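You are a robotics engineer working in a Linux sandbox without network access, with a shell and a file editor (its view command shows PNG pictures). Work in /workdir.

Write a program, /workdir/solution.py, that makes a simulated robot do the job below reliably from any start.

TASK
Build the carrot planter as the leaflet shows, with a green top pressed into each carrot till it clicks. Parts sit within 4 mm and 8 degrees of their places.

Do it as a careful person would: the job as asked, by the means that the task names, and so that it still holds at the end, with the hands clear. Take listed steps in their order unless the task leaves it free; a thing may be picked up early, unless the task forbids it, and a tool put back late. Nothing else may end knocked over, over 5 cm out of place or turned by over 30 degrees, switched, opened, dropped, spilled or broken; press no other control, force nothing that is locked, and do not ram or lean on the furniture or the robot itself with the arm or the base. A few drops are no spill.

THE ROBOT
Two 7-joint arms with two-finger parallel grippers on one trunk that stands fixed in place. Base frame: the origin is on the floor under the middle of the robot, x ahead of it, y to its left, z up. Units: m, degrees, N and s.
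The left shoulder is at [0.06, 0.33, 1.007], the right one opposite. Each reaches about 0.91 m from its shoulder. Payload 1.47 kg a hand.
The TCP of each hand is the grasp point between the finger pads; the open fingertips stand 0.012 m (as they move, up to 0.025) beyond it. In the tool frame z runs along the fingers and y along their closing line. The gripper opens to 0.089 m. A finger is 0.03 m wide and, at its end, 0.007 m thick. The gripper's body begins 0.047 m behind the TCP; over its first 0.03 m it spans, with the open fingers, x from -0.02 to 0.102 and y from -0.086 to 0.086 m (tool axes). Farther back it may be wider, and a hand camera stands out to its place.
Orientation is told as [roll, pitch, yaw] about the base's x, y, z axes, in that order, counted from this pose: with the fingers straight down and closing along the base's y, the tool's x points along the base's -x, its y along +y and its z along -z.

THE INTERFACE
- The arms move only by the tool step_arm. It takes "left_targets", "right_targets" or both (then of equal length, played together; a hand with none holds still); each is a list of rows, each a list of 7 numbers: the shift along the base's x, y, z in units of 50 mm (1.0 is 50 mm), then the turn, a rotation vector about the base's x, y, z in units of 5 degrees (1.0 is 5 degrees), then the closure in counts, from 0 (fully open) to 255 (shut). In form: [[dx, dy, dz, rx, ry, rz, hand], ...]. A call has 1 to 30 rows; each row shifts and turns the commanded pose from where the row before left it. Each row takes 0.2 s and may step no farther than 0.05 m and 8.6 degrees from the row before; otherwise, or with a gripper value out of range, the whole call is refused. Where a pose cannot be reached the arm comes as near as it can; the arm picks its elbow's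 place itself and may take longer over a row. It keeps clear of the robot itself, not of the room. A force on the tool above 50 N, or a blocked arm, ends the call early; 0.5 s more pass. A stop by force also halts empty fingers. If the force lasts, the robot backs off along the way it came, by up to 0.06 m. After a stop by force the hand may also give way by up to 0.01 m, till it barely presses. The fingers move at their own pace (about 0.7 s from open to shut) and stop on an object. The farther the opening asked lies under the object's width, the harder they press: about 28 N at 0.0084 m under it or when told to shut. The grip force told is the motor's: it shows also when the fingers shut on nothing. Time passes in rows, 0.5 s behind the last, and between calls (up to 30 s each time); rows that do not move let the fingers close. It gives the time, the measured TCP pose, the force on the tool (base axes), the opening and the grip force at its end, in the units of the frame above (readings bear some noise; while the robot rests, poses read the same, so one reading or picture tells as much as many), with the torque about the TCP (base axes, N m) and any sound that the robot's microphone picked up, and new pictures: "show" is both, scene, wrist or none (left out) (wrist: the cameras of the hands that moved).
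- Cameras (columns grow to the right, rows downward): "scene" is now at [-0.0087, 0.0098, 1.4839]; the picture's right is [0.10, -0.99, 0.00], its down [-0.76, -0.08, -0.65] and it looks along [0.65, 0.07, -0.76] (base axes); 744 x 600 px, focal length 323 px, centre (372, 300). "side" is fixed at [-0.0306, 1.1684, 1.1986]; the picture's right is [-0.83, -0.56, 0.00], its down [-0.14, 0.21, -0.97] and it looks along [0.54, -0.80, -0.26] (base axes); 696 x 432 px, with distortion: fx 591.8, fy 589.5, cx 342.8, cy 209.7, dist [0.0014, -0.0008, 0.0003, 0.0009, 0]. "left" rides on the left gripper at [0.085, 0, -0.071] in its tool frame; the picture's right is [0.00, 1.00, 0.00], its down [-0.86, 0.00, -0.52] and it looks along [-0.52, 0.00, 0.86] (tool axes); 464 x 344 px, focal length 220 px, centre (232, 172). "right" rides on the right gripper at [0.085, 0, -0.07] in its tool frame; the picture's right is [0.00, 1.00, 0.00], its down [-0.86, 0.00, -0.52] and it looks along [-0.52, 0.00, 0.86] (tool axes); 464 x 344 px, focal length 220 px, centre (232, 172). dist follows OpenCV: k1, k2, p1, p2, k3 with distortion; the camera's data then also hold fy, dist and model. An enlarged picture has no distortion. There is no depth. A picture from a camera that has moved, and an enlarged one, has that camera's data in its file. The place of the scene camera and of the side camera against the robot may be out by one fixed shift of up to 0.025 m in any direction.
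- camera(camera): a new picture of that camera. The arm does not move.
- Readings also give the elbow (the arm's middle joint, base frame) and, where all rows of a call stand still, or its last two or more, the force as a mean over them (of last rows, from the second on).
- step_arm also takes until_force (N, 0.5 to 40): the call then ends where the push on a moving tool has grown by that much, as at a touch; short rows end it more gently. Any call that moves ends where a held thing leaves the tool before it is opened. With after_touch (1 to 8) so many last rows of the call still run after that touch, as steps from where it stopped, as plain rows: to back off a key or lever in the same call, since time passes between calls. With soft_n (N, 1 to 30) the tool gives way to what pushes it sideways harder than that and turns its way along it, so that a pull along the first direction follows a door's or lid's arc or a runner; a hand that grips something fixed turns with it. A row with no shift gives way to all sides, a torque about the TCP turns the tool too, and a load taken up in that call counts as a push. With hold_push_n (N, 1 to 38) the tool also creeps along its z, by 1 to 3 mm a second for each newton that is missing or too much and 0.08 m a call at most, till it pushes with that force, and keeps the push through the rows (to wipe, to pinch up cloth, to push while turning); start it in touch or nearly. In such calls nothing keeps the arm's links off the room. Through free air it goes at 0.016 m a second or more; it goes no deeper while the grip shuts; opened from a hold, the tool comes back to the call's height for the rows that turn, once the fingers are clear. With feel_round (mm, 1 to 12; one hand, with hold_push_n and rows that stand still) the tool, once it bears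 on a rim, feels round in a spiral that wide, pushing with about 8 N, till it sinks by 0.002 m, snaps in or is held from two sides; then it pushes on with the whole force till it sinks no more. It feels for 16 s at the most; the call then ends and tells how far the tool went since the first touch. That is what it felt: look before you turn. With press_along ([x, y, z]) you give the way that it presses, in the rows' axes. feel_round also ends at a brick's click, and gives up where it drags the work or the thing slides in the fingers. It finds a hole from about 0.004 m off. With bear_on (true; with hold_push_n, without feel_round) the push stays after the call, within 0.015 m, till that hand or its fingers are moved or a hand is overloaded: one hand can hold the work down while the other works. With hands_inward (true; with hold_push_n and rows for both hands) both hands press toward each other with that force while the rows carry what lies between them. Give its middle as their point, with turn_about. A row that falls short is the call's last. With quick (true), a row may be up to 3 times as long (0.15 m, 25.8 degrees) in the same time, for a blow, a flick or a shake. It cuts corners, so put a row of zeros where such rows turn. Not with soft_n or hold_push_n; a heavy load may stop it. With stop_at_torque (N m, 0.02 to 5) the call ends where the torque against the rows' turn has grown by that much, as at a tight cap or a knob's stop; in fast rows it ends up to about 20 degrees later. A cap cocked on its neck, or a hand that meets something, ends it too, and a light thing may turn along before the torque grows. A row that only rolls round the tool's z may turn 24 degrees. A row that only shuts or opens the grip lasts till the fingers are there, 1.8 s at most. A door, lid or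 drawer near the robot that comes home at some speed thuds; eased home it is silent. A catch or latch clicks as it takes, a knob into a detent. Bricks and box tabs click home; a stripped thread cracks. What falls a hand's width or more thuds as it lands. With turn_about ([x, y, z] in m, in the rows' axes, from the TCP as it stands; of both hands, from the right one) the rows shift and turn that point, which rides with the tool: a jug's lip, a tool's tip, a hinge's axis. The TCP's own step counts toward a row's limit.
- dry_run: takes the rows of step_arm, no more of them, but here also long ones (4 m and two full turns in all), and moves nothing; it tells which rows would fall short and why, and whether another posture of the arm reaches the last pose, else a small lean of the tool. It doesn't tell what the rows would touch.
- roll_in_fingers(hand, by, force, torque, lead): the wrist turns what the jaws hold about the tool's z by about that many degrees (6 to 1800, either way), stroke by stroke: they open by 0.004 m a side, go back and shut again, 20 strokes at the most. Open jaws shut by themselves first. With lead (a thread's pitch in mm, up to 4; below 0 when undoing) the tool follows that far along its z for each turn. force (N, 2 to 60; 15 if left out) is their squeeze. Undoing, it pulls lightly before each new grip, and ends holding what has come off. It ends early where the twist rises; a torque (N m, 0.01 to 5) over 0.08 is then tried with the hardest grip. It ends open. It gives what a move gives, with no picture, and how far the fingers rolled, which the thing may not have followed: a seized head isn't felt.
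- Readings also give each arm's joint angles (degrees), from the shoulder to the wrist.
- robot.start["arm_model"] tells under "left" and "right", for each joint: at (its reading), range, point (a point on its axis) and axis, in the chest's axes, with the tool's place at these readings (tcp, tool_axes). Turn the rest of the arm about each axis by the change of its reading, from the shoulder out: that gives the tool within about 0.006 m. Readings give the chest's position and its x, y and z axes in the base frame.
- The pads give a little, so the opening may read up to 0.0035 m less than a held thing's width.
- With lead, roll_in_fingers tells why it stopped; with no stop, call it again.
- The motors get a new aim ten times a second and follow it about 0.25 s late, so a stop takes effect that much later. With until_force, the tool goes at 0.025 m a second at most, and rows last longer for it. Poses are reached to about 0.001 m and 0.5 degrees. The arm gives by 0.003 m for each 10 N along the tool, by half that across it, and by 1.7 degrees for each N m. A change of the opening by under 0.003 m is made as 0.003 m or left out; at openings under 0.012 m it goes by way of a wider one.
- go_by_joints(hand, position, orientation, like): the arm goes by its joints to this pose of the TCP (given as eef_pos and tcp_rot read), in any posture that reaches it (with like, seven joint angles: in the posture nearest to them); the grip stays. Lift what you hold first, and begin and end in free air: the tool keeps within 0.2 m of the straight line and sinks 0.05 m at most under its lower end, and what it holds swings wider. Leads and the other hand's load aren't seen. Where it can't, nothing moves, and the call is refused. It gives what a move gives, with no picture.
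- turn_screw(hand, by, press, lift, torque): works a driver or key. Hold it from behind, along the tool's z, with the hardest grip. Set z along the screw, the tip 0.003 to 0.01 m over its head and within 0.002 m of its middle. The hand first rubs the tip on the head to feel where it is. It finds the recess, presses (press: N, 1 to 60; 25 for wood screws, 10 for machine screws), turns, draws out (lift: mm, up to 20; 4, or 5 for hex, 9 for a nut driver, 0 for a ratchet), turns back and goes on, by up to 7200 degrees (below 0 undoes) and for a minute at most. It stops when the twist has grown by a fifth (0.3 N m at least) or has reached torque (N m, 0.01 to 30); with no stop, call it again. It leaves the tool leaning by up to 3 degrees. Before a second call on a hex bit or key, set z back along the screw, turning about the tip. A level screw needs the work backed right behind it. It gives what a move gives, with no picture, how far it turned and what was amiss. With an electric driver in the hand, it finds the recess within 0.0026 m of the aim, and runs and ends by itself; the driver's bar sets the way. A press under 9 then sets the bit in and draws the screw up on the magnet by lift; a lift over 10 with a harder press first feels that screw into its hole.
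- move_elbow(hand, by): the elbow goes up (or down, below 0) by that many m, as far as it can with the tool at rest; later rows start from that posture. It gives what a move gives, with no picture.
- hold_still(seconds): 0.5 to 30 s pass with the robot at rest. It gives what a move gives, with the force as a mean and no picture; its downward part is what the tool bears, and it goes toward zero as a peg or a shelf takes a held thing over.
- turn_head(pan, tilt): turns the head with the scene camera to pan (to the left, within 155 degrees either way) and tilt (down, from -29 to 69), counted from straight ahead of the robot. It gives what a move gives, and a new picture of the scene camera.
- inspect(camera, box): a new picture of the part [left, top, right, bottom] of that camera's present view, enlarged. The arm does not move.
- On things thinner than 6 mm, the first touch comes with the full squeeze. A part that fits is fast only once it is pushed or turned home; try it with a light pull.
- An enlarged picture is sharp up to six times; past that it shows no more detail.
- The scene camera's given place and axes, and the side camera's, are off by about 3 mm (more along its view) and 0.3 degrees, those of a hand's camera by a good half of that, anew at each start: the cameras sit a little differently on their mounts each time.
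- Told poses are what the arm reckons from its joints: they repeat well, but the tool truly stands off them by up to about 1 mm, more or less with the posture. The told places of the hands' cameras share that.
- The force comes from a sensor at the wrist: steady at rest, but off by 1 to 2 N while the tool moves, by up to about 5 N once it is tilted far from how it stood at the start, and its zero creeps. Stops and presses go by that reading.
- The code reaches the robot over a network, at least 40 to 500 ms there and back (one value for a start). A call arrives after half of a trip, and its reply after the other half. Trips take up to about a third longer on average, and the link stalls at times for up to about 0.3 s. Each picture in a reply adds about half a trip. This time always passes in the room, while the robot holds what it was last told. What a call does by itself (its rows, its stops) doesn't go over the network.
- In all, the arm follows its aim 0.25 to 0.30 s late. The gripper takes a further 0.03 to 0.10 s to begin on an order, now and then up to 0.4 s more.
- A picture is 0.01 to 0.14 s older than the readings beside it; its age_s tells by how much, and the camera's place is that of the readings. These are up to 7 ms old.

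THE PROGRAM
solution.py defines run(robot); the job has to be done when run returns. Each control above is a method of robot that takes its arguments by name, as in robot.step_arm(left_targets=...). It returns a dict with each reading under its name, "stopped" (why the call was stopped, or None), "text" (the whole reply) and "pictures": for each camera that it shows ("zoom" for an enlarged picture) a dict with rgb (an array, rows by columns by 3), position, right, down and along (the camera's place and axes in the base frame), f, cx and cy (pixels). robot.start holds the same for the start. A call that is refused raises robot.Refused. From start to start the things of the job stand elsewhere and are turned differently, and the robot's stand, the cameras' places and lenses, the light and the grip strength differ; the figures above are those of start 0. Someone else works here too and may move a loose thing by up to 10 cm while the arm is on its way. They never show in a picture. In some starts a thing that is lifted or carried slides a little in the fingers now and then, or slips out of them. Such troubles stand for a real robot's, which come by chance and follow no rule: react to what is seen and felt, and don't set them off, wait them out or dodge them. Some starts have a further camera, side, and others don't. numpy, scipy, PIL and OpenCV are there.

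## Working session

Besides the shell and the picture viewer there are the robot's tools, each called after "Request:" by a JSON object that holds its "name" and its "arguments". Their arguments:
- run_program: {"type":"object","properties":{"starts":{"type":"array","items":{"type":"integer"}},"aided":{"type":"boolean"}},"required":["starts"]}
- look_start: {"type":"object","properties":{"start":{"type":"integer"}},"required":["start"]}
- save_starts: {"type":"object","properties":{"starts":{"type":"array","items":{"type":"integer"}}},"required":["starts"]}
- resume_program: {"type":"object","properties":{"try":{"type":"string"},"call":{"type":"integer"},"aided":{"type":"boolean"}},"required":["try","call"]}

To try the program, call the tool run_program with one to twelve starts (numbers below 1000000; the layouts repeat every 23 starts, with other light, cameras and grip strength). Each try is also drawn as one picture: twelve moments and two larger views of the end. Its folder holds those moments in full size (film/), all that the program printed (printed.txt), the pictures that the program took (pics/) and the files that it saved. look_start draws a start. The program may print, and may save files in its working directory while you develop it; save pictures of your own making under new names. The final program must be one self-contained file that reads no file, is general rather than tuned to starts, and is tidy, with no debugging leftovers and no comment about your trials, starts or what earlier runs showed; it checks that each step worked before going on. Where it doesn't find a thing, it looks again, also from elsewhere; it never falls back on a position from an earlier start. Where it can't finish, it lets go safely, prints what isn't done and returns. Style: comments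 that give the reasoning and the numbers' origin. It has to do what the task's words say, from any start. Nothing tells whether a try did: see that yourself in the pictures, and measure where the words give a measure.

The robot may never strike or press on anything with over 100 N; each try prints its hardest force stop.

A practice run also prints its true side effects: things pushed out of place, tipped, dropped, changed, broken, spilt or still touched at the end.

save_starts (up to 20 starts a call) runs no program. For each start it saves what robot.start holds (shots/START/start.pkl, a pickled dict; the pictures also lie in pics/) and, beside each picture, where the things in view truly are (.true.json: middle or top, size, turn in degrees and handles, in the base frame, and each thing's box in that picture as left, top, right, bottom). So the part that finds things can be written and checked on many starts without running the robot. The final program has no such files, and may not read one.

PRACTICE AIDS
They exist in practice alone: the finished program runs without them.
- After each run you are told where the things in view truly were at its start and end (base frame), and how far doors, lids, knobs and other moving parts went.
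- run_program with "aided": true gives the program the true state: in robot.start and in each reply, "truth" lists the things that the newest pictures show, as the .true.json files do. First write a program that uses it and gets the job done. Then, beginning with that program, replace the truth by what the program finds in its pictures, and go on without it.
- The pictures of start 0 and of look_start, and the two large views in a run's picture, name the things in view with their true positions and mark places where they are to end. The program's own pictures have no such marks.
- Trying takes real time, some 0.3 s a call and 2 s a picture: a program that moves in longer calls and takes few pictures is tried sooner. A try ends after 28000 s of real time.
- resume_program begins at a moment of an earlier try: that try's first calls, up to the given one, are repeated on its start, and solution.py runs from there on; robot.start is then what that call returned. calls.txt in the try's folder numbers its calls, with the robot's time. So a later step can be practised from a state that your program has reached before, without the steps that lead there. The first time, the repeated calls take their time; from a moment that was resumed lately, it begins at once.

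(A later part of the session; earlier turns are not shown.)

```bash
cd /workdir && sed -n 1381,1830p solution.py
```

```text
        rig.rest(hand)
    rig.room = ROOM
    leaflet = find_leaflet(rig.photograph("scene", rectangle(170, 0, 80, 370, 100)))
    rig.room = np.concatenate([ROOM, placed(leaflet, LEAFLET.solids)])


def follow_planter(rig):
    """Looks whether the base has been moved on the mat, which takes only a few newtons. Built-in parts go along."""
    for hand in HANDS:
        rig.rest(hand)
    view, solids = rig.photograph("scene", rectangle(-40, 0, 200, 240, 0)), rig.scenery()
    view.T = inv(fit(FIXTURES, np.eye(4), [view], solids, spread((3, 3, 0.1), (0.01, 0.01, 1)), 0 * EZ)[0]) @ view.T
    for shift in sorted(itertools.product(range(-100, 101, 20), range(-100, 101, 20), [0]), key=np.linalg.norm):
        T, _, share = fit(BASE, pose(shift) @ KIT.planter, [view], solids, spread((7, 7, 0.1), (0.01, 0.01, 3)), 0 * EZ)
        if share > 0.7:
            change = T @ inv(KIT.planter)
            # The fit repeats to about 0.2 mm, and one degree moves the base's ends by 3 mm.
            if np.dot(difference(T, KIT.planter), (1, 3)) > 0.6:
                for part in rig.parts:
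                    part.T = part.T if part.place is None else change @ part.T
                KIT.move_planter(T)
            return


def survey(rig, scatter):
    """Views of the whole table from many sides, which also teach the calibration. `scatter` varies them."""
    views = []
    for hand in HANDS:
        rig.rest(OTHER[hand])
        rig.jaws(hand, FULL_OPENING)
        for spot, side in VANTAGES[hand]:
            spot, side = (spot, side) + scatter * RANDOM.normal(size=(2, 3)) * [(40, 70, 0), (0.25, 0.3, 0)]
            if rig.aim_camera(hand, spot[None], 270, lambda outward: angle(outward, side) / 5):
                views.append(rig.photograph(hand, learn=True))
    rig.rest(HANDS[-1])
    return views + [rig.photograph("scene", rectangle(-40, y, 240, 130, 0), True) for y in (380, 0, -380)]


def look_at(rig, cameras, points):
    """Enlarged views of the points from those of the cameras that have some of them in sight."""
    return [rig.photograph(camera, points) for camera in cameras
            if rig.outlook(camera).shows(points, KIT.solids).mean() > 0.15]


def filled_place(part):
    """The place in which a part sits within the task's 4 mm and 8 degrees, or None.

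    A carrot's turn about its length doesn't matter. Nor does a top's until it is pressed its last 2 mm home.
    """
    for place in [] if part.T is None else PLACES[part.kind]:
        tilt = min(difference(part.T, place @ turn)[1] for turn in part.kind.same)
        if part.kind is CARROT or part.kind is TOP and not part.clicked:
            tilt = angle(part.T[:3, 2], EZ)
        if tilt < 8 and np.linalg.norm(part.middle - apply(place, part.kind.middle)) < 4 + 2 * (part.kind is TOP):
            return place
    return None


def open_places(rig):
    """The places still to be filled, in the leaflet's order.

    Of one kind the farthest from the shoulders comes first, so that no part has to go between two others.
    """
    shoulders = apply(rig.calibration.base, list(SHOULDER.values()))
    return [(kind, place) for kind, places in PLACES.items()
            for place in sorted(places, key=lambda place: -np.linalg.norm(shoulders - place[:3, 3], axis=1).min())
            if not rig.occupant(place)]


def likely_poses(rig, part):
    """Where to look for a part first.

    One that was lost may have dropped into a slot or into its place; a side panel also between the posts.
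    """
    if part.T is not None:
        return [part.T]
    kind, place = open_places(rig)[0]
    turns = pose(R=rot(EZ, np.arange(0, 180, 30 if kind is TOP else 180)))
    poses = [pose(slot) for slot in SLOTS.get(part.kind, ())] + [place @ turn for turn in turns if kind is part.kind]
    if part.kind is SIDE_PANEL:
        poses += [KIT.planter @ SIDE_PANEL.at((x, MIDDLE_Y, BASE_Z + 25), rot(EY, 4 * x)) for x in (-6, 6)]
    return poses


def take_stock(rig, scatter):
    """Finds all parts that aren't known to be built in.

    A part that is seen nowhere else, and that no close look has missed, is still where it was, but hidden.
    """
    follow_planter(rig)
    views = survey(rig, scatter)
    for part in sorted((part for part in rig.parts if part.place is None), key=lambda part: part.T is None):
        # An end panel in its grooves is too deep in the shade for a search, but can be told from an empty place.
        kind, place = open_places(rig)[0]
        missed = kind is part.kind is END_PANEL and (part.doubtful or part.T is None)
        if not (missed and recognise(rig, part, views, spread(0.5, 0.5), place)):
            found = search(part.kind, views, rig.others(part), likely_poses(rig, part))
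            if found is not None or part.doubtful:
                part.T = found
        part.place, part.doubtful = filled_place(part), False


def recognise(rig, part, views, prior, expected):
    """Checks in close views that a part is about where it is expected, and refines its pose."""
    T, _, share = fit(part.kind, expected, views, rig.scenery(part), prior)
    total, most = Evidence(part.kind, views, rig.others(part)).weigh(T)
    if share < 0.5 or total < -0.3 * most:
        return False
    part.T = T
    return True


def confirm(rig, part, views, expected, slack=2.0):
    """Counts a part as built in only if the views show it in a place."""
    part.place = filled_place(part) if recognise(rig, part, views, spread(slack, slack), expected) else None
    if part.place is None:
        # A top keeps the benefit of the doubt, since the jaws that press it will feel whether it is there.
        part.clicked, part.doubtful = False, part.kind is not TOP
        raise Setback(f"the {part.kind.name} isn't seen in its place")


# ----------------------------------------------------------------------------------------------------------
# Choosing a grasp that suits both where a part lies and where it is to go
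# ----------------------------------------------------------------------------------------------------------

# The hand comes in along its fingers from this far, lifts a part by this much, and halts this far over a mouth.
APPROACH, LIFT, HOVER = 55.0, 50.0, 28.0


class Pinch:
    """All the ways of closing the jaws across one spot of a part, as tool poses in the part's frame.

    The hand may swing round the closing line, and the spot may lie on the pads at several depths behind the
    fingertips and offsets from their middle. `cost` tells how unwelcome the pinch is, `play` how much wider
    the jaws stand on each side as they come. A `rough` pinch only serves to bring the part into the open; in a
    `flat` one the part can't rock between the pads.
    """

    def __init__(self, spot, closing, width, depths, offsets=(0,), cost=0.0, play=5.0, rough=False, flat=False):
        self.spot, self.width, self.play, self.rough, self.flat = np.array(spot, float), width, play, rough, flat
        swing, depth, offset = np.array(list(itertools.product(range(36), depths, offsets)), float).T
        R = rot(closing, 10 * swing) @ axes(closing, EY if abs(closing[0]) > 0.5 else EX)[:, [1, 2, 0]]
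        on_pad = np.column_stack([offset, 0 * offset, fingertip(width) - depth])
        self.grasps = pose(self.spot - np.einsum("nij,nj->ni", R, on_pad), R).reshape(36, -1, 4, 4)
        self.costs = (cost + 8 / depth + (offset / 8) ** 2).reshape(36, -1)


class Handling:
    """How a kind of part is handled.

    `turns` leave it as good as before, `entry` is how deep it goes into its place, `slide` how much of that
    it may slide on its own where the fingers can't follow, and `release` how far each finger then opens.
    """

    def __init__(self, pinches, turns, entry, slide, release):
        self.pinches, self.turns = pinches, turns
        self.entry, self.slides, self.release = entry, np.linspace(0, slide, int(slide / 3) + 2), release


def top_pinches():
    """A top goes in held across its leaves or by their faces.

    Where it is hemmed in, it is first brought out: by a slanting pinch on the leaves, by its length, across
    its collar, or by the collar's rim, which is all that stands above a lying top's faces. The pads' friction
    of 0.5 holds up to 26 degrees off the line between their touching points. The slants stay well within
    that, or the top would be squeezed out like a pip.
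    """
    depths, offsets = (2, 3.5, 5), (-11, -6, 0, 6, 11)
    rough = functools.partial(Pinch, play=3, rough=True)
    return ([Pinch((0, 0, 45), EY, 32, depths + (9,), offsets, play=3), Pinch((0, 0, 38), EX, 8, (12,), flat=True)]
            + [rough((0, slant / 20, 40), rot(EX, slant) @ EY, 33, depths, (-4, 0, 4), cost=2) for slant in (-18, 18)]
            + [rough((0, 0, 30), rot(EX, slant) @ EZ, 60, depths, (-6, 0, 6), cost=4) for slant in (-10, 0, 10)]
            + [rough((0, 0, 11.5), EY, 14, depths, (-11, 11), cost=4)]
            + [rough((x, 0, 11.5), EZ, 3, (3,), offsets, cost=6, play=4.5) for x in (-6.2, 6.2)])


# Jaws that close from wide open raise a leaning side panel about its foot. Their tips pass over base and rack.
RAISING = [Pinch((0, y, 32), EX, 6, (13, 8, 4), cost=y / 20, play=41, flat=True) for y in (0, 40)]
# With the corner of its pads, a slanting hand still gets at the edges of a board that lies flat.
TO_CORNER = (-12.5, -7, 0, 7, 12.5)
HANDLING = {
    SIDE_PANEL: Handling([Pinch((0, y, 40), EX, 6, (13,), cost=(y / 28) ** 2, play=7, flat=True) for y in (0, 40, 90)]
                         + [Pinch((0, 0, 49), EX, 6, (6, 2), cost=5, flat=True)]
                         + [Pinch((0, y, 27), EZ, 54, (2, 6), TO_CORNER, 8 + y / 20, rough=y > 40)
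                            for y in (0, 40, 100)],
                         SIDE_PANEL.same, POST_Z - BASE_Z, 52, 4),
    END_PANEL: Handling([Pinch((0, 0, 49), EX, 6, (5,), play=6, flat=True),
                         Pinch((0, 0, 46), EY, 38.8, (2, 6), TO_CORNER, cost=6, play=4),
                         Pinch((0, 0, 27), EZ, 54, (2, 6), TO_CORNER, cost=6, play=4, rough=True),
                         Pinch((0, 10, 27), EX, 6, (8,), cost=2, flat=True, rough=True)],
                        END_PANEL.same, POST_Z - BASE_Z, 40, 4),
    SOIL: Handling([Pinch((0, y, 4), EX, 58, (3, 8), cost=y / 15, flat=True, rough=y > 42) for y in (0, 42, 100)],
                   SOIL.same, 12, 6, 4),
    CARROT: Handling([Pinch((0, 0, 86), EY, 29, (5, 10), (-8, 0, 8), play=4)]
                     + [Pinch((0, 0, z), EY, width, (3, 6), (-10, 0, 10), 3 + abs(z - 55) / 20, 3.5, True)
                        for z, width in ((15, 17.5), (32, 22.5), (50, 26), (88, 29))],
                     pose(R=rot(EZ, np.arange(0, 360, 15))), 70, 12, 2.5),
    TOP: Handling(top_pinches(), TOP.same, 10, 2, 2),
    SIGN: Handling([Pinch((0, 0, 112), EX, 10, (13,), flat=True), Pinch((0, 0, 106), EY, 72, (2, 10), cost=2)]
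                   + [Pinch((0, 0, 62), closing, 10, (3, 10), cost=1, flat=True) for closing in (EX, EY)]
                   + [Pinch((0, y, z), closing, width, (2, 5), TO_CORNER, 6, rough=True) for y, z, closing, width
                      in ((0, 106, EY, 72), (0, 60, EY, 10), (0, 30, EY, 10), (26, 106, EZ, 42))],
                   SIGN.same, SOCKET_Z - BASE_Z, 4, 4)}


def tightness(tools, width, play, obstacles):
    """The cost of putting the hand at each of the poses with its jaws a little open; infinite if it won't fit.

    The first two obstacles are the table and the mat, which the fingertips may all but touch.
    """
    costs = np.full(tools.shape[:-2], np.inf)
    fits = tools[..., 2, 2] < 0.2
    total = angle(tools[fits][:, :3, 2], -EZ) / 20
    for solids, others, least, ample in ((finger_solids(width + 2 * play), obstacles[2:], 0.5, 4),
                                         (palm_solids(width + 2 * play), obstacles, 2, 14),
                                         (finger_solids(width + 2 * play), obstacles[:2], -0.7, -0.6),
                                         (finger_solids(width), obstacles[:2], -0.7, 0.5)):
        if not fits.any():
            return costs
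        gap = gaps(placed(tools[fits], solids), others, ample)
        fits[fits], total = gap > least, (total + 4 * ramp(gap, ample, least) ** 2)[gap > least]
    costs[fits] = total
    return costs


@dataclasses.dataclass
class Move:
    """A way to bring a part to a goal: into a place of the planter or, if `place` is None, onto a free spot.

    The tool goes to `part.T @ turn @ grasp` and later to `slide` above `goal @ grasp`. `chains` are the
    arm's postures at these two ends, as way_cost gives them.
    """
    part: Part
    hand: str
    pinch: Pinch
    turn: np.ndarray
    grasp: np.ndarray
    goal: np.ndarray
    slide: float
    place: np.ndarray
    chains: list
    cost: float
    origin: np.ndarray = None


def backed(T, distance):
    return T @ pose(-distance * EZ)


def raising_turn(part):
    """How closing jaws raise a leaning side panel, in its own frame; None if it doesn't lean on a long edge.

    They turn it by 50 degrees at most, for at over 63 the pads' friction would hold it down.
    """
    up = np.copysign(1, part.T[2, 2]) * part.T[:3, 2]
    if part.kind is not SIDE_PANEL or abs(part.T[2, 1]) > 0.05 or not 30 < angle(up, EZ) < 77:
        return None
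    pivot = part.middle - 18 * up
    T = pose(pivot, rot(np.cross(up, EZ), min(angle(up, EZ), 50))) @ pose(-pivot) @ part.T
    before, after = apply(np.array([part.T, T]), part.kind.corners)[..., 2].min(1)
    return inv(part.T) @ raised(T, max(before, 0) - after)


def levelled(part):
    """The pose to grasp a part by. A lying carrot or top may be rolled about its length; the jaws needn't be.

    A panel that lies flat may seem to slope by up to 4 degrees, which would take one finger over its edge.
    """
    x, y, z = part.T[2, :3]
    if abs(z) < 0.7 and (part.kind is CARROT or part.kind is TOP and abs(y) < 0.17):
        return part.kind.at(part.middle, axes(part.T[:3, 2], np.copysign(1, x) * EZ))
    if np.hypot(y, z) < 0.08 and part.kind in (SIDE_PANEL, END_PANEL):
        return part.kind.at(part.middle, axes(part.T[:3, 2] * (1, 1, 0), x * EZ))
    return part.T


def reach_cost(rig, hand, tools):
    """A quick guess at how hard the tool poses are to reach."""
    length = stretch(hand, inv(rig.calibration.base) @ tools)
    return np.where(length > 642, np.inf, 4 * ramp(length, 570, 640))


def way_cost(rig, hand, tool, rise, opening, obstacles, near):
    """Postures for the tool's pose, drawn back and raised; and their cost, if the hand is free between them."""
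    passed = np.array([T for share in (0.15, 0.35, 0.65, 1)
                       for T in (backed(tool, share * APPROACH), raised(tool, share * rise))])
    # The pose drawn back is reached by go_by_joints, which ends up to 2 mm off.
    room = gaps(placed(passed, hand_solids(opening)), obstacles, 4)
    if room.min() < 0.3 or room[-2] < 3:
        return None, np.inf
    return rig.posture(hand, [backed(tool, APPROACH), tool, raised(tool, rise)], obstacles, near)


def plan(rig, part, goals, place, ignored, raising=None):
    """The cheapest Move that brings the part to one of the goal poses, or None. `raising` is a raising_turn.

    All grasps are first priced by the room around the hand. The arm's postures take longer to work out, so
    they are priced only for the cheapest grasp of the moment, until one stays the cheapest. The more often
    a part has been tried, the more chance has a say, and a pinch that has failed twice with one hand is barred.
    """
    handling, obstacles, aside = HANDLING[part.kind], rig.scenery(part, *ignored), place is None
    pinches, turns = (handling.pinches, handling.turns) if raising is None else (RAISING, raising @ handling.turns)
    ends = [levelled(part) @ turns, (np.array(goals)[:, None] @ handling.turns).reshape(-1, 4, 4)]
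    slides = (0, 2, 5, 9) if aside else handling.slides
    rises = LIFT, (LIFT if aside else handling.entry + HOVER)
    rows, room, slid, tools = [], [[], []], [], []
    for pinch in pinches:
        if pinch.rough and not aside:
            continue
        palm, fingers = (gaps(placed(pinch.grasps, solids(pinch.width)), part.kind.solids)
                         for solids in (palm_solids, finger_solids))
        costs = np.where((palm > 3) & (fingers > -1.5), pinch.costs, np.inf)
        picks = ends[0][:, None, None] @ pinch.grasps
        chance = min(len(part.tries), 3) * (RANDOM.uniform(1, 3) + RANDOM.uniform(0, 2, (36, 1)))
        costs = costs + chance + tightness(picks, pinch.width, pinch.play, obstacles)
        swings, variants = np.nonzero(costs.min(0) < np.inf)
        puts = ends[1][:, None] @ pinch.grasps[swings, variants]
        put_costs, heights = np.full(puts.shape[:2], np.inf), np.zeros(puts.shape[:2])
        for slide in slides:
            worth = put_costs > 0.3 * slide
            again = np.full(worth.shape, np.inf)
            again[worth] = tightness(raised(puts[worth], slide), pinch.width, handling.release, obstacles) + 0.3 * slide
            heights[again < put_costs], put_costs = slide, np.minimum(again, put_costs)
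        rows += [(pinch, pinch.grasps[s, v], len(tools) + s) for s, v in zip(swings, variants)]
        tools += list(pinch.grasps[:, 0])
        room[0].append(costs[:, swings, variants])
        room[1].append(put_costs)
        slid.append(heights)
    if not rows:
        return None
    room, slid, group = [np.hstack(costs) for costs in room], np.hstack(slid), [row[2] for row in rows]
    # Grasps that differ only by the spot on the pads share their postures.
    guessed = [2.5 + np.array([reach_cost(rig, hand, end[:, None] @ tools) for hand in HANDS]) for end in ends]
    priced, chains = [np.full(guess.shape, np.nan) for guess in guessed], {}
    barred = np.array([[part.tries.count((hand, row[0])) > 1 for row in rows] for hand in HANDS])
    for step in range(250):
        costs = [room[e] + np.where(np.isnan(priced[e]), guessed[e] + 0.04 * step, priced[e])[:, :, group]
                 for e in (0, 1)]
        totals = np.where(barred, np.inf, costs[0].min(1) + costs[1].min(1))
        h, row = np.unravel_index(totals.argmin(), totals.shape)
        if totals[h, row] == np.inf:
            break
        (pinch, grasp, g), hand, chosen = rows[row], HANDS[h], [cost[h, :, row].argmin() for cost in costs]
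        for e, i in enumerate(chosen):
            if np.isnan(priced[e][h, i, g]):
                slide, near = (slid[i, row], chains[0, h, chosen[0], g][2]) if e else (0, rig.joints(hand))
                chains[e, h, i, g], priced[e][h, i, g] = way_cost(
                    rig, hand, raised(ends[e][i] @ grasp, slide), rises[e] - slide,
                    pinch.width + 2 * (handling.release if e else pinch.play), obstacles, near)
                break
        else:
            return Move(part, hand, pinch, turns[chosen[0]], grasp, ends[1][chosen[1]], slid[chosen[1], row], place,
                        [chains[e, h, i, g] for e, i in enumerate(chosen)], totals[h, row])
    return None


def open_spots(rig, part, near):
    """A few free spots near a point to lay a part on, in easy reach and with its upper end toward a shoulder.

    The mat is preferred, for parts stand out better there than on the table's wood.
    """
    spots = np.pad(grid(np.arange(-225, 40, 15.0), np.arange(-540, 541, 20.0)).reshape(-1, 2), ((0, 0), (0, 1)))
    shoulders = apply(rig.calibration.base, [SHOULDER[hand] for hand in HANDS])
    toward = (shoulders[np.linalg.norm(spots[:, None] - shoulders, axis=2).argmin(1)] - spots)[:, :2]
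    lying = part.kind.rests[np.argmin([np.ptp((part.kind.corners @ R.T)[:, 2]) for R in part.kind.rests])]
    chosen = []
    for swerve in (0, -50, 50, -90, 90):
        R = rot(EZ, np.degrees(np.arctan2(toward[:, 1], toward[:, 0])) + swerve) @ lying
        poses = pose(spots - R @ part.kind.middle, R)
        points = part.kind.corners @ R.swapaxes(1, 2) + poses[:, None, :3, 3]
        levels = ground(points + 20 * unit(points - spots[:, None]))
        poses[:, 2, 3] += levels[:, 0] - points[..., 2].min(1)
        room = gaps(placed(poses, part.kind.solids), rig.scenery(part)[2:], 45)
        costs = (np.abs(np.linalg.norm(toward, axis=1) - 500) / 50 + np.linalg.norm(spots - near, axis=1) / 150
                 + 6 * ramp(room, 45, 10) - levels[:, 0] / 2 + RANDOM.uniform(0, 0.3, len(spots)))
        costs[(np.ptp(levels, axis=1) > 0) | (room < 10) | (points[..., 0].min(1) < -250)] = np.inf
        chosen += [poses[costs.argmin()]] * bool(costs.min() < np.inf)
    return chosen


def cheapest(moves):
    return min(filter(None, moves), key=lambda move: move.cost, default=None)


def plan_in(rig, part, *ignored):
    """The Move that brings a part to the next open place of its kind, or None."""
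    place = next(place for kind, place in open_places(rig) if kind is part.kind)
    # A top may go in askew: the jaws that press it home turn it into line.
    goals = place @ pose(R=rot(EZ, np.arange(-45, 46, 15) if part.kind is TOP else [0]))
    move, raising = plan(rig, part, goals, place, ignored), raising_turn(part)
    return move if move or raising is None else plan(rig, part, goals, place, ignored, raising)


def plan_aside(rig, part, *ignored):
    """The Move that lays a part on a spot from which it can go in, or None."""
    for near in (part.middle, (-100, MIDDLE_Y, 0)):
        spots = open_spots(rig, part, near)
        move = plan(rig, part, spots, None, ignored) if spots else None
        if move and plan_in(rig, Part(part.kind, move.goal), part):
            return move
    return None


@dataclasses.dataclass
class Shove:
    """A push on a part with the shut fingertips, by `stroke` from the tool pose `start`."""
    part: Part
    hand: str
    start: np.ndarray
    stroke: np.ndarray
    goal: np.ndarray
    chain: np.ndarray
    cost: float
    pinch = None


def sift(price, costs, *rows):
    """Adds a price to the costs of some rows, and drops those that are then out of the question."""
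    costs = costs + price(*rows) if len(costs) else costs
    return [column[costs < np.inf] for column in (costs, *rows)]


def random_pushes(rig, hand, part, obstacles, count=60000):
    """Pushes that meet the part and for which the hand has room: their costs, first tool poses, and strokes."""
    def meets(tools, ways):
        before, after = (gaps(placed(pose(step * unit(ways)) @ tools, finger_solids(0)), part.solids, 3)
                         for step in (0, 15))
        return np.where((before > 2.5) & (after < -1.5), 0, np.inf)

    def room(tools, *more):
        return reach_cost(rig, hand, tools) + tightness(tools, 0, 0, np.concatenate([obstacles, MAT[None], *more]))

    headings = rot(EZ, RANDOM.uniform(0, 360, 3 * count)).reshape(3, -1, 3, 3)
    R, ways = headings[0] @ rot(EY, 180 - 65 * RANDOM.random(count) ** 1.5) @ headings[1], headings[2] @ EX
    # A part that lies alongside something only gets out lengthwise, so a good share of the pushes go that way.
    length = part.T[:3, np.ptp(part.kind.corners, axis=0).argmax()]
    ways[::3] = unit(np.outer(ways[::3] @ length, length * (1, 1, 0)) + 0.05 * ways[::3])
    spots = apply(part.T, RANDOM.choice(part.kind.skin[0], count))
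    # Half of these aim at its hind end, which is only a small share of a long part's surface.
    along = spots @ length
    spots[::6] += np.outer(np.where(ways @ length > 0, along.min(), along.max()) - along, length)[::6]
    tips = spots - 20 * ways + RANDOM.normal(0, (7, 7, 0), (count, 3))
    # The fingertips go nearly down to the ground or, over racks and blocks, only a little below some spot of the part.
    floor = ground(tips) + RANDOM.uniform(1.5, 4, count)
    floor = np.where(RANDOM.random(count) < 0.5, floor, np.maximum(floor, tips[:, 2] - 5))
    tips[:, 2] = floor + np.abs(R[:, 2, :2]) @ (15.5, 7)
    pushes = np.zeros(count), backed(pose(tips, R), fingertip(0)), ways
    for price in (lambda tools, _: reach_cost(rig, hand, tools), meets, lambda tools, _: room(tools, part.solids)):
        pushes = sift(price, *pushes)
    if not len(pushes[0]):
```

```bash
cd /workdir && sed -n 1831,2304p solution.py
```

```text
        return pushes
    # Few poses may be left, so each is tried with many strokes.
    costs, starts, ways = (np.resize(column, (4000, *column.shape[1:])) for column in pushes)
    ways = np.einsum("nij,nj->ni", rot(EZ, RANDOM.normal(0, RANDOM.choice((3, 40), len(ways)))), ways)
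    pushes = sift(meets, costs, starts, ways * RANDOM.uniform(20, 35 + part.kind.radius, (len(ways), 1)))
    for share in (1, 0.6, 0.3):
        pushes = sift(lambda tools, strokes: room(pose(share * strokes) @ tools) / 3, *pushes)
    chosen = np.argsort(pushes[0] + RANDOM.uniform(0, 40, len(pushes[0])))[:200]
    return [column[chosen] for column in pushes]


def pushed(part, starts, strokes, obstacles):
    """Where each push leaves a part, and whether it jams on the way.

    In small steps the part slides and swings out of the fingers, which also drag it along a little, and then
    out of whatever it has met.
    """
    skin, T, worst = part.kind.skin[0], pose(0 * strokes) @ part.T, 0
    near = obstacles[1:][gaps(obstacles[1:, None], part.solids, 150) < 30 + part.kind.radius]
    probes, gyration = circle(0, 0, 3, 0, 8), 0.5 * part.kind.radius
    bedding = depths(apply(part.T, skin), near).clip(min=0) if len(near) else 0
    for share in np.linspace(0, 1, 50):
        tools = inv(pose(share * strokes) @ starts)
        for sunk, allowed, drag in ((lambda points: depths(apply(tools, points), finger_solids(0)), 0, 0.6),
                                    (lambda points: depths(points, near) + 0 * points[..., 0], bedding, 0)):
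            points = apply(T, skin)
            deep, centres = (sunk(points) - allowed).clip(min=0), points.mean(1)
            spots = points[np.arange(len(T)), deep.argmax(1)]
            ways = unit(drag * unit(strokes) - unit(sunk(spots[:, None] + probes).clip(min=-9) @ probes))
            levers = np.cross(spots - centres, ways)[:, 2] / gyration
            steps = deep.max(1) / (1 + levers ** 2)
            T = pose(centres + steps[:, None] * ways, spin(2, steps * levers / gyration)) @ pose(-centres) @ T
            worst = np.maximum(worst, deep.max(1))
    return T, worst > 2 + np.linalg.norm(strokes, axis=1) / 40


def remoteness(rig, kind, poses):
    """For each pose, how far the part is from the nearer shoulder."""
    return cdist(apply(poses, kind.points).mean(1), apply(rig.calibration.base, list(SHOULDER.values()))).min(1)


def openness(rig, kind, poses, obstacles):
    """For each pose, the mean room around the part and where a hand would be. Being in easy reach counts, too."""
    points = apply(poses, kind.points)
    above = points.mean(1)[:, None] + np.vstack([circle(-20, 0, 50, 50, 8), circle(-50, 0, 80, 100, 12)])
    room = sum(np.clip(-depths(spots, obstacles[2:]), 0, 50).mean(1) for spots in (points, above))
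    return room - 0.05 * remoteness(rig, kind, poses).clip(min=700)


def plan_shove(rig, hand, part):
    """Of many random pushes, the one after which a part is the easiest to take, or at least lies more openly."""
    obstacles, shoves = rig.scenery(part), []
    costs, starts, strokes = random_pushes(rig, hand, part, obstacles)
    if not len(costs):
        return None
    ends, jams = pushed(part, starts, strokes, obstacles)
    gain = openness(rig, part.kind, ends, obstacles) - openness(rig, part.kind, part.T[None], obstacles)
    ease = 40 - 25 * np.tanh(gain / 8)
    for pinch in HANDLING[part.kind].pinches:
        tools = np.vstack(levelled(part) @ part.kind.same[:, None] @ pinch.grasps[::2, pinch.costs[0].argmin()])
        now, then = (tightness(T, pinch.width, pinch.play + 3, obstacles) + reach_cost(rig, hand, T)
                     for T in (tools, ends[:, None] @ inv(part.T) @ tools))
        # A grasp that seems to have room already has been found useless.
        ease = np.minimum(ease, np.where(now < np.inf, np.inf, then).min(1) + pinch.costs.min())
    costs += ease + 30 * jams + np.linalg.norm(strokes, axis=1) / 30
    # No part is to get near the table's front edge, even if it goes along for the whole stroke; or out of reach.
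    now, swung, carried = (apply(T, part.kind.points)[..., 0].min(-1) for T in (part.T, ends, pose(strokes) @ part.T))
    costs += np.where(np.minimum(swung, carried) < min(now - 2, -265), np.inf, 20 * ramp(swung, -220, -270))
    costs += 0.6 * np.subtract(*(remoteness(rig, part.kind, T).clip(min=800) for T in (ends, part.T[None])))
    if part.kind is CARROT:
        # A carrot rests on its belly, 64 mm from its tip. If that drops off the mat, it may roll off the table, so
        # this is a last resort. It may also roll along with the fingers instead of swinging out of them.
        now, *then = ((MAT[:2, 4] - np.abs((T @ (0, 0, 64, 1))[..., :2] - MAT[:2, 3])).min(-1).clip(max=20)
                      for T in (part.T, ends, pose(strokes) @ part.T))
        costs += 50 * 0.75 ** part.shoves * (now > -3) * ramp(np.array(then), now, min(now - 5, 0)).sum(0)
    for i in np.argsort(costs)[:10]:
        end = pose(strokes[i]) @ starts[i]
        way = [backed(starts[i], APPROACH), starts[i], end, backed(end, APPROACH)]
        chain, cost = rig.posture(hand, way, obstacles, rig.joints(hand))
        if costs[i] + cost < np.inf and gaps(placed(np.array(way), hand_solids(0)), obstacles).min() > 0:
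            shoves.append(Shove(part, hand, starts[i], strokes[i], ends[i], chain, costs[i] + cost))
    return cheapest(shoves)


def choose(rig, kind):
    """The next Move for a kind of part: straight to its place, else into the open, else a neighbour out of the way."""
    loose = [part for part in rig.parts if part.place is None and part.T is not None]
    wanted = [part for part in loose if part.kind is kind]
    # Twenty pushes carry a part farther than the mat is deep, so more of them won't help.
    worth_a_push = [part for part in wanted if part.shoves < 20]

    def near(other, distance):
        return [part for part in wanted if other.kind is not kind and gaps(other.solids, part.solids, 200) < distance]

    return (cheapest(plan_in(rig, part) for part in wanted)
            or cheapest(plan_aside(rig, part) for part in wanted)
            or cheapest(plan_aside(rig, other) for other in loose
                        if any(plan_aside(rig, part, other) for part in near(other, 150)))
            or cheapest(plan_shove(rig, hand, part) for hand in HANDS for part in (worth_a_push * 3)[:5])
            or cheapest(plan_aside(rig, other) for other in loose if near(other, 40)))


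def adapt(rig, move):
    """Works out the end of a Move anew for the way in which the part really sits in the hand."""
    handling, obstacles = HANDLING[move.part.kind], rig.scenery(move.part)
    goals, slides = move.goal @ handling.turns, handling.slides
    tools = pose(slides[:, None] * EZ) @ goals[:, None] @ inv(rig.held[move.hand][1])
    costs = tightness(tools, move.pinch.width, handling.release, obstacles) + 0.3 * slides
    for i in sorted(range(len(goals)), key=lambda i: difference(goals[i], move.goal)[1]):
        j = costs[i].argmin()
        if costs[i, j] < np.inf:
            chain, cost = way_cost(rig, move.hand, tools[i, j], handling.entry + HOVER - slides[j],
                                   move.pinch.width + 2 * handling.release, obstacles, rig.joints(move.hand))
            if cost < np.inf:
                move.goal, move.slide, move.chains[1] = goals[i], slides[j], chain
                move.grasp = inv(rig.held[move.hand][1])
                return
    raise Setback(f"the {move.part.kind.name} sits too awry in the fingers")


# ----------------------------------------------------------------------------------------------------------
# Taking a part and putting it in
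# ----------------------------------------------------------------------------------------------------------

# The wrist's force reading errs by up to 2 N in motion, so this is the lightest touch that can be told.
TOUCH = 2.5
# Holes and grooves catch a part from just under 1 mm off. A miss is mostly due to the arm's scatter, so the
# middle is tried several times, and only then spots around it.
AROUND = np.vstack([np.zeros((5, 3)), circle(0, 0, 0.8, 0, 6)[[0, 3, 1, 4, 2, 5]], circle(0, 0, 1.8, 0, 12)[1::2]])


def settle(rig, hand, T):
    if not rig.glide(hand, T, 5, until_force=8):
        raise Setback(f"the {hand} hand met something")


def go_to(rig, hand, chain, opening):
    """Takes a hand, with its jaws set, to the first of some postures."""
    rig.make_room(hand, chain)
    rig.jaws(hand, opening)
    rig.travel(hand, chain[0])


def look_again(rig, hand, part):
    """A last close look before a part is touched, since someone may have moved it."""
    points = apply(part.T, part.kind.points)
    expected = raised(part.T, max(0, np.max(ground(points, -3) - points[:, 2])))
    views = look_at(rig, (hand, "scene"), points)
    if not recognise(rig, part, views, spread((2, 2, 0.5), (1, 1, 4)), expected):
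        found = search(part.kind, views, rig.others(part), [part.T])
        part.T, part.doubtful = part.T if found is None else found, True
        raise Setback(f"the {part.kind.name} is not where it was")


def look_after(rig, hand, part, expected):
    """Finds how a part has come to lie that the hand has just left."""
    views = look_at(rig, (hand, "scene"), apply(expected, part.kind.points))
    found = search(part.kind, views, rig.others(part), [expected])
    part.T = expected if found is None else found
    if found is None:
        raise Setback(f"the {part.kind.name} isn't seen where it was left")


def shove(rig, move):
    """Nudges a part out of a corner with the shut fingertips. It takes about 1 N, and the base about 5 N."""
    part, hand, planned, tip = move.part, move.hand, move.part.T, apply(move.start, fingertip(0) * EZ)
    go_to(rig, hand, move.chain, 0)
    look_again(rig, hand, part)
    part.shoves += 1
    start = pose((apply(part.T @ inv(planned), tip) - tip) * (1, 1, 0)) @ move.start
    settle(rig, hand, backed(start, 35))
    rig.glide(hand, start, 1.6, until_force=TOUCH)
    if difference(rig.tool(hand), start)[0] < 3:
        rig.glide(hand, pose(move.stroke) @ start, 2.5, until_force=3.5)
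    settle(rig, hand, backed(pose(-5 * unit(move.stroke)) @ rig.aim(hand), APPROACH))
    look_after(rig, hand, part, move.goal)
    if gaps(part.solids, placed(KIT.planter, BASE.solids)) < 10:
        follow_planter(rig)


def take(rig, move):
    """Grasps and lifts the part. Returns False, with nothing touched, if a closer look calls for another grasp."""
    part, hand, pinch = move.part, move.hand, move.pinch
    go_to(rig, hand, np.vstack(move.chains), pinch.width + 2 * pinch.play)
    look_again(rig, hand, part)
    lying = levelled(part) @ move.turn
    # The grasp may shift a little on the pads if the hand has more room so, or has met something.
    shifts = np.array(list(itertools.product((0, -1.5, 1.5), (0, -0.7, 0.7, -1.4, 1.4), (0, -1))))
    tools = lying @ move.grasp @ pose(shifts)
    costs = tightness(tools, pinch.width, pinch.play, rig.scenery(part)) + np.abs(shifts) @ (0.6, 0.9, 1.2)
    if costs.min() == np.inf:
        return False
    settle(rig, hand, backed(tools[costs.argmin()], 30))
    for _ in range(3):
        tool = tools[costs.argmin()]
        settle(rig, hand, backed(tool, 22))
        unloaded = rig.force(hand)
        rig.glide(hand, tool, 1.6, until_force=TOUCH)
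        if difference(rig.tool(hand), tool)[0] < 3:
            break
        away = (tools - tool)[:, :2, 3]
        costs += 4 * ramp(np.linalg.norm(away, axis=1), 2, 0.5) - away @ (rig.force(hand) - unloaded)[:2]
    else:
        raise Setback(f"the fingers met something on their way to the {part.kind.name}")
    rig.jaws(hand, 0)
    # The pads give by up to 3.5 mm.
    if not max(EMPTY, pinch.width - 4.5) < rig.opening(hand) < pinch.width + 3:
        rig.jaws(hand, pinch.width + 2 * pinch.play)
        raise Setback(f"the jaws haven't closed well on the {part.kind.name}")
    rig.held[hand], rig.snapped, move.origin = (part, inv(rig.tool(hand)) @ lying), False, lying
    if not rig.glide(hand, raised(tool, LIFT), 5, until_force=20):
        raise Setback(f"the {part.kind.name} is stuck")
    if gaps(part.solids, KIT.solids) < 3:
        rig.lower(hand, -30, 5, until_force=20)
    return True


def measure(rig, move, slack):
    """Finds how the part sits in the hand, if it has shifted by about `slack`; else by searching more widely.

    It may slide along the pads and turn about their closing line. Flat faces can't rock between them.
    """
    part, hand = move.part, move.hand
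    views = look_at(rig, CAMERAS, apply(part.T, part.kind.points))
    R, pivot, results = np.kron(np.eye(2), rig.tool(hand)[:3, :3]), apply(part.T, move.pinch.spot), []
    for size in (slack, 3 * slack, 7):
        rock = 0.15 if move.pinch.flat else size
        prior = R @ spread((size, 0.5, size), (rock, 2.5 * size, rock)) @ R.T
        results.append(fit_lengthwise(part.kind, part.T, views, rig.scenery(part), prior, pivot))
        if results[-1][1] > 0.65:
            break
    T, share = max(results, key=lambda result: result[1])
    if share < 0.4:
        raise Setback(f"the {part.kind.name} can't be made out in the hand")
    part.T, rig.held[hand] = T, (part, inv(rig.tool(hand)) @ T)
    if part.kind is TOP:
        # A carrot stands loosely, so its hole is measured in the same views.
        carrot = rig.occupant(PLACES[CARROT][[place is move.place for place in PLACES[TOP]].index(True)])
        T, _, share = fit(CARROT, carrot.place, views, rig.scenery(carrot), spread((1, 1, 0.5), 0.6))
        if share > 0.5:
            move.goal = pose(apply(T, 100 * EZ) - 10 * EZ, move.goal[:3, :3])


def enter(rig, move, offset):
    """Lowers the part into its place by feel. Returns False if it meets something on the way."""
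    part, hand, entry = move.part, move.hand, HANDLING[move.part.kind].entry
    goal, seat = pose(offset) @ move.goal, rig.held[hand][1]
    heights = part.kind.corners @ goal[2, :3]
    foot = part.kind.corners[heights < heights.min() + 0.5]

    def height():
        return (part.T - goal)[2] @ np.append(foot.mean(0), 1)

    rig.trim(hand, raised(goal, entry + 2) @ inv(seat), apply(seat, foot))
    unloaded = rig.force(hand)[2]
    free = rig.lower(hand, height() - entry + 4.5, 0.6, until_force=TOUCH)
    if not free or rig.force(hand)[2] > unloaded + 1.2:
        return False
    # If the hand goes all the way down, it aims a little deeper, in order to feel the bottom.
    for force in (4, 8):
        if height() < move.slide + 6 or rig.glide(hand, raised(goal, move.slide + 4) @ inv(seat), 3, until_force=force):
            rig.glide(hand, raised(goal, move.slide or -3) @ inv(seat), 0.8, until_force=force)
        if height() < move.slide + 3.5:
            return True
    return False


def let_go(rig, hand, release):
    """Opens each finger by `release` and draws the hand back."""
    rig.held.clear()
    rig.jaws(hand, rig.opening(hand) + 1 + 2 * release)
    settle(rig, hand, backed(rig.aim(hand), APPROACH))


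def put(rig, move):
    """Carries the part to its place and lowers it in, while the free hand watches from the side."""
    part, hand, handling = move.part, move.hand, HANDLING[move.part.kind]
    rig.travel(hand, move.chains[1][2])
    # The hand's own camera tells least about what lies square to the closing line.
    closing, mouth = rig.tool(hand)[:3, 1], move.place[:3, 3] + handling.entry * EZ
    rig.aim_camera(OTHER[hand], mouth + np.outer((3, HOVER), EZ), 260,
                   lambda outward: 6 * (1 - np.abs(outward @ closing)), (part,))
    measure(rig, move, 2.5)
    for offset in AROUND:
        for _ in range(3):
            if np.max(difference(inv(rig.held[hand][1]), move.grasp)) > 2.5:
                adapt(rig, move)
            above = raised(pose(offset) @ move.goal, handling.entry + 3)
            if difference(above, part.T)[1] > 20:
                rig.lower(hand, -10, 5)
                rig.travel(hand, move.chains[1][2])
            rig.glide(hand, above @ inv(rig.held[hand][1]), 4, until_force=4)
            measure(rig, move, 0.8)
            if np.max(difference(above, part.T)) < 2.5:
                break
        if difference(above, part.T)[0] > 6:
            raise Setback(f"something is in the way of the {part.kind.name}")
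        if enter(rig, move, offset):
            break
        rig.lower(hand, part.middle[2] - apply(above, part.kind.middle)[2], 5)
    else:
        raise Setback(f"the {part.kind.name} doesn't go in")
    let_go(rig, hand, handling.release)
    part.T = move.goal
    confirm(rig, part, look_at(rig, CAMERAS, apply(part.T, part.kind.points)), move.goal)


def set_down(rig, hand, tool, release):
    """Lowers the hand toward a pose until the part touches, and lets go."""
    if rig.glide(hand, raised(tool, 12), 5, until_force=4):
        rig.glide(hand, tool, 1.6, until_force=TOUCH)
    let_go(rig, hand, release)


def lay(rig, move):
    """Puts the part down on a free spot and looks how it has come to lie."""
    part, hand = move.part, move.hand
    rig.travel(hand, move.chains[1][2])
    set_down(rig, hand, raised(move.goal @ move.grasp, move.slide), 4)
    look_after(rig, hand, part, move.goal)


def press(rig, top):
    """Takes a top by its faces, which turns it into line, and pushes on its collar with the fingertips."""
    # The jaws must close across the planter, so the hand can only lean along it. Until the click, the collar ends
    # 15 mm above the place, and the fingertips have to pass over it.
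    R = np.vstack(rot(EX, np.arange(-40, 41, 10))[:, None] @ [axes(-EZ, side * EY) for side in (-1, 1)])
    heights = 18 + 7 * np.abs(R[:, 1, 2] / R[:, 2, 2])
    tools, obstacles = backed(top.place @ pose(heights[:, None] * EZ, R), fingertip(8)), rig.scenery(top)
    costs, options = tightness(tools, 8, 17, obstacles) + tightness(tools, 8, 0, obstacles), []
    for hand, i in itertools.product(HANDS, np.flatnonzero(costs < np.inf)):
        chain, cost = way_cost(rig, hand, tools[i], 10, 42, obstacles, rig.joints(hand))
        options.append((costs[i] + cost + len(top.tries) * RANDOM.random(), hand, tools[i], chain))
    cost, hand, tool, chain = min(options, key=lambda option: option[0], default=(np.inf,) * 4)
    if cost == np.inf:
        raise Setback("no hand can press the top")
    top.tries.append((hand, None))
    go_to(rig, hand, chain, 42)
    settle(rig, hand, tool)
    rig.jaws(hand, 0)
    if not 4 < rig.opening(hand) < 11:
        top.place, top.doubtful = None, rig.opening(hand) < EMPTY
        raise Setback(f"the jaws shut to {rig.opening(hand):.0f} mm on the top")
    # The arm is springy, so the push grows by a few newtons a step, to beyond the 35 N that a push fit may need.
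    # It also bends sideways under the load, which is evened out by giving way to the sideways force.
    unloaded, push = rig.force(hand), np.zeros(3)
    for _ in range(25):
        if rig.snapped or push[2] > 39:
            top.clicked = True
            break
        rig.glide(hand, pose([*(0.3 * push[:2]), -2.5]) @ rig.aim(hand), 1.3)
        push = rig.force(hand) - unloaded
    rig.glide(hand, pose(np.append(tool[:2, 3], rig.tool(hand)[2, 3]), tool[:3, :3]), 3)
    let_go(rig, hand, 4)
    confirm(rig, top, look_at(rig, CAMERAS, apply(top.place, TOP.points)), top.place)
    if not top.clicked:
        raise Setback("the top hasn't clicked home")


# ----------------------------------------------------------------------------------------------------------
# The job
# ----------------------------------------------------------------------------------------------------------

def withdraw(rig, hand):
    """Brings a hand out into free air: upward if it holds a part, else opened and the way that has most room."""
    if hand in rig.held:
        for _ in range(5):
            if gaps(rig.held[hand][0].solids, rig.scenery(rig.held[hand][0])) < 12:
                rig.lower(hand, -20, 5, until_force=20)
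        return
    if rig.closure[hand] == 255:
        rig.jaws(hand, rig.opening(hand) + 7)
    tool, solids = rig.tool(hand), hand_solids(rig.opening(hand))
    if gaps(placed(tool, solids), rig.scenery()) < 15:
        ways = np.array([np.linspace(tool, end, 6) for end in (backed(tool, APPROACH), raised(tool, APPROACH))])
        rig.glide(hand, ways[gaps(placed(ways, solids), rig.scenery(), 1).sum(1).argmax(), -1], 5, until_force=15)


def set_down_here(rig, hand):
    """Sets a held part down on whatever is under it."""
    rig.lower(hand, rig.tool(hand)[2, 3] - TABLE_Z, 3, until_force=TOUCH)
    let_go(rig, hand, 4)


def free_hands(rig, move):
    """After a setback: a part that is still held goes back to where it was taken from, if there is a way."""
    for hand in HANDS:
        withdraw(rig, hand)
    for hand, (part, seat) in list(rig.held.items()):
        obstacles, (_, grasped, above) = rig.scenery(part), rig.frames(hand, move.chains[0])[4]
        for _ in range(5):
            if gaps(placed(above @ seat, part.kind.solids), obstacles) < 5:
                above = raised(above, 20)
        chain, cost = rig.posture(hand, [above, grasped], obstacles, move.chains[0][2])
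        rig.rest(OTHER[hand])
        if rig.follow(hand, chain[0] if cost < np.inf else move.chains[0][2]):
            set_down(rig, hand, move.origin @ inv(seat), move.pinch.play)
        else:
            set_down_here(rig, hand)


def loose_tops(rig):
    return [part for part in rig.parts if part.kind is TOP and part.place is not None and not part.clicked]


def check_planter(rig):
    """Takes the hands away and looks whether the tops and the sign still stand in their places."""
    for hand in HANDS:
        rig.rest(hand)
    views = [rig.photograph("scene", rectangle(0, -30, 40, 150, 110))]
    for part in rig.parts:
        if part.kind in (TOP, SIGN):
            # One view tells little about depth, so the fit may hardly move the part: it is there or it isn't.
            confirm(rig, part, views, part.T, 0.3)


def build(rig):
    """Does one step after the other. After any setback it frees the hands and looks at everything afresh."""
    move, setbacks, unsure = None, 0, True
    # The 16 parts take about 25 moves, counting those that are laid aside first.
    for _ in range(100):
        try:
            if unsure:
                free_hands(rig, move)
                if setbacks > 24:
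                    return
                take_stock(rig, min(setbacks / 3, 1))
                unsure = False
            for top in loose_tops(rig):
                press(rig, top)
            if not open_places(rig):
                check_planter(rig)
                return
            kind = open_places(rig)[0][0]
            move = choose(rig, kind)
            if not move:
                for part in rig.parts:
                    part.tries.clear()
                raise Setback(f"no {kind.name} is seen that can be taken")
            move.part.tries.append((move.hand, move.pinch))
            if isinstance(move, Shove):
                shove(rig, move)
                # Pushes also shift the neighbours, so everything is looked at afresh now and then.
                unsure = move.part.shoves % 5 == 0
            elif take(rig, move):
                (lay if move.place is None else put)(rig, move)
            else:
                continue
            move.part.tries.clear()
        except Setback as setback:
            print(f"Setback: {setback}")
            unsure, setbacks = True, setbacks + 1


def clear_away(rig):
    """Sets down what is still held and folds the arms up."""
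    for hand in list(rig.held):
        set_down_here(rig, hand)
    for hand in HANDS:
        rig.rest(hand)


def run(robot):
    rig = Rig(robot, [Part(kind, pose(SLOTS[kind][i]) if kind in SLOTS else None)
                      for kind, places in PLACES.items() for i in range(len(places))])
    try:
        find_kit(rig)
        build(rig)
        clear_away(rig)
    except Setback as setback:
        print(f"Stopped: {setback}")
    undone = [f"{kind.name} not put in" for kind, _ in open_places(rig)]
    undone += ["top not pressed home"] * len(loose_tops(rig))
    print("Not done: " + ", ".join(undone) if undone else "The planter is built.")
```

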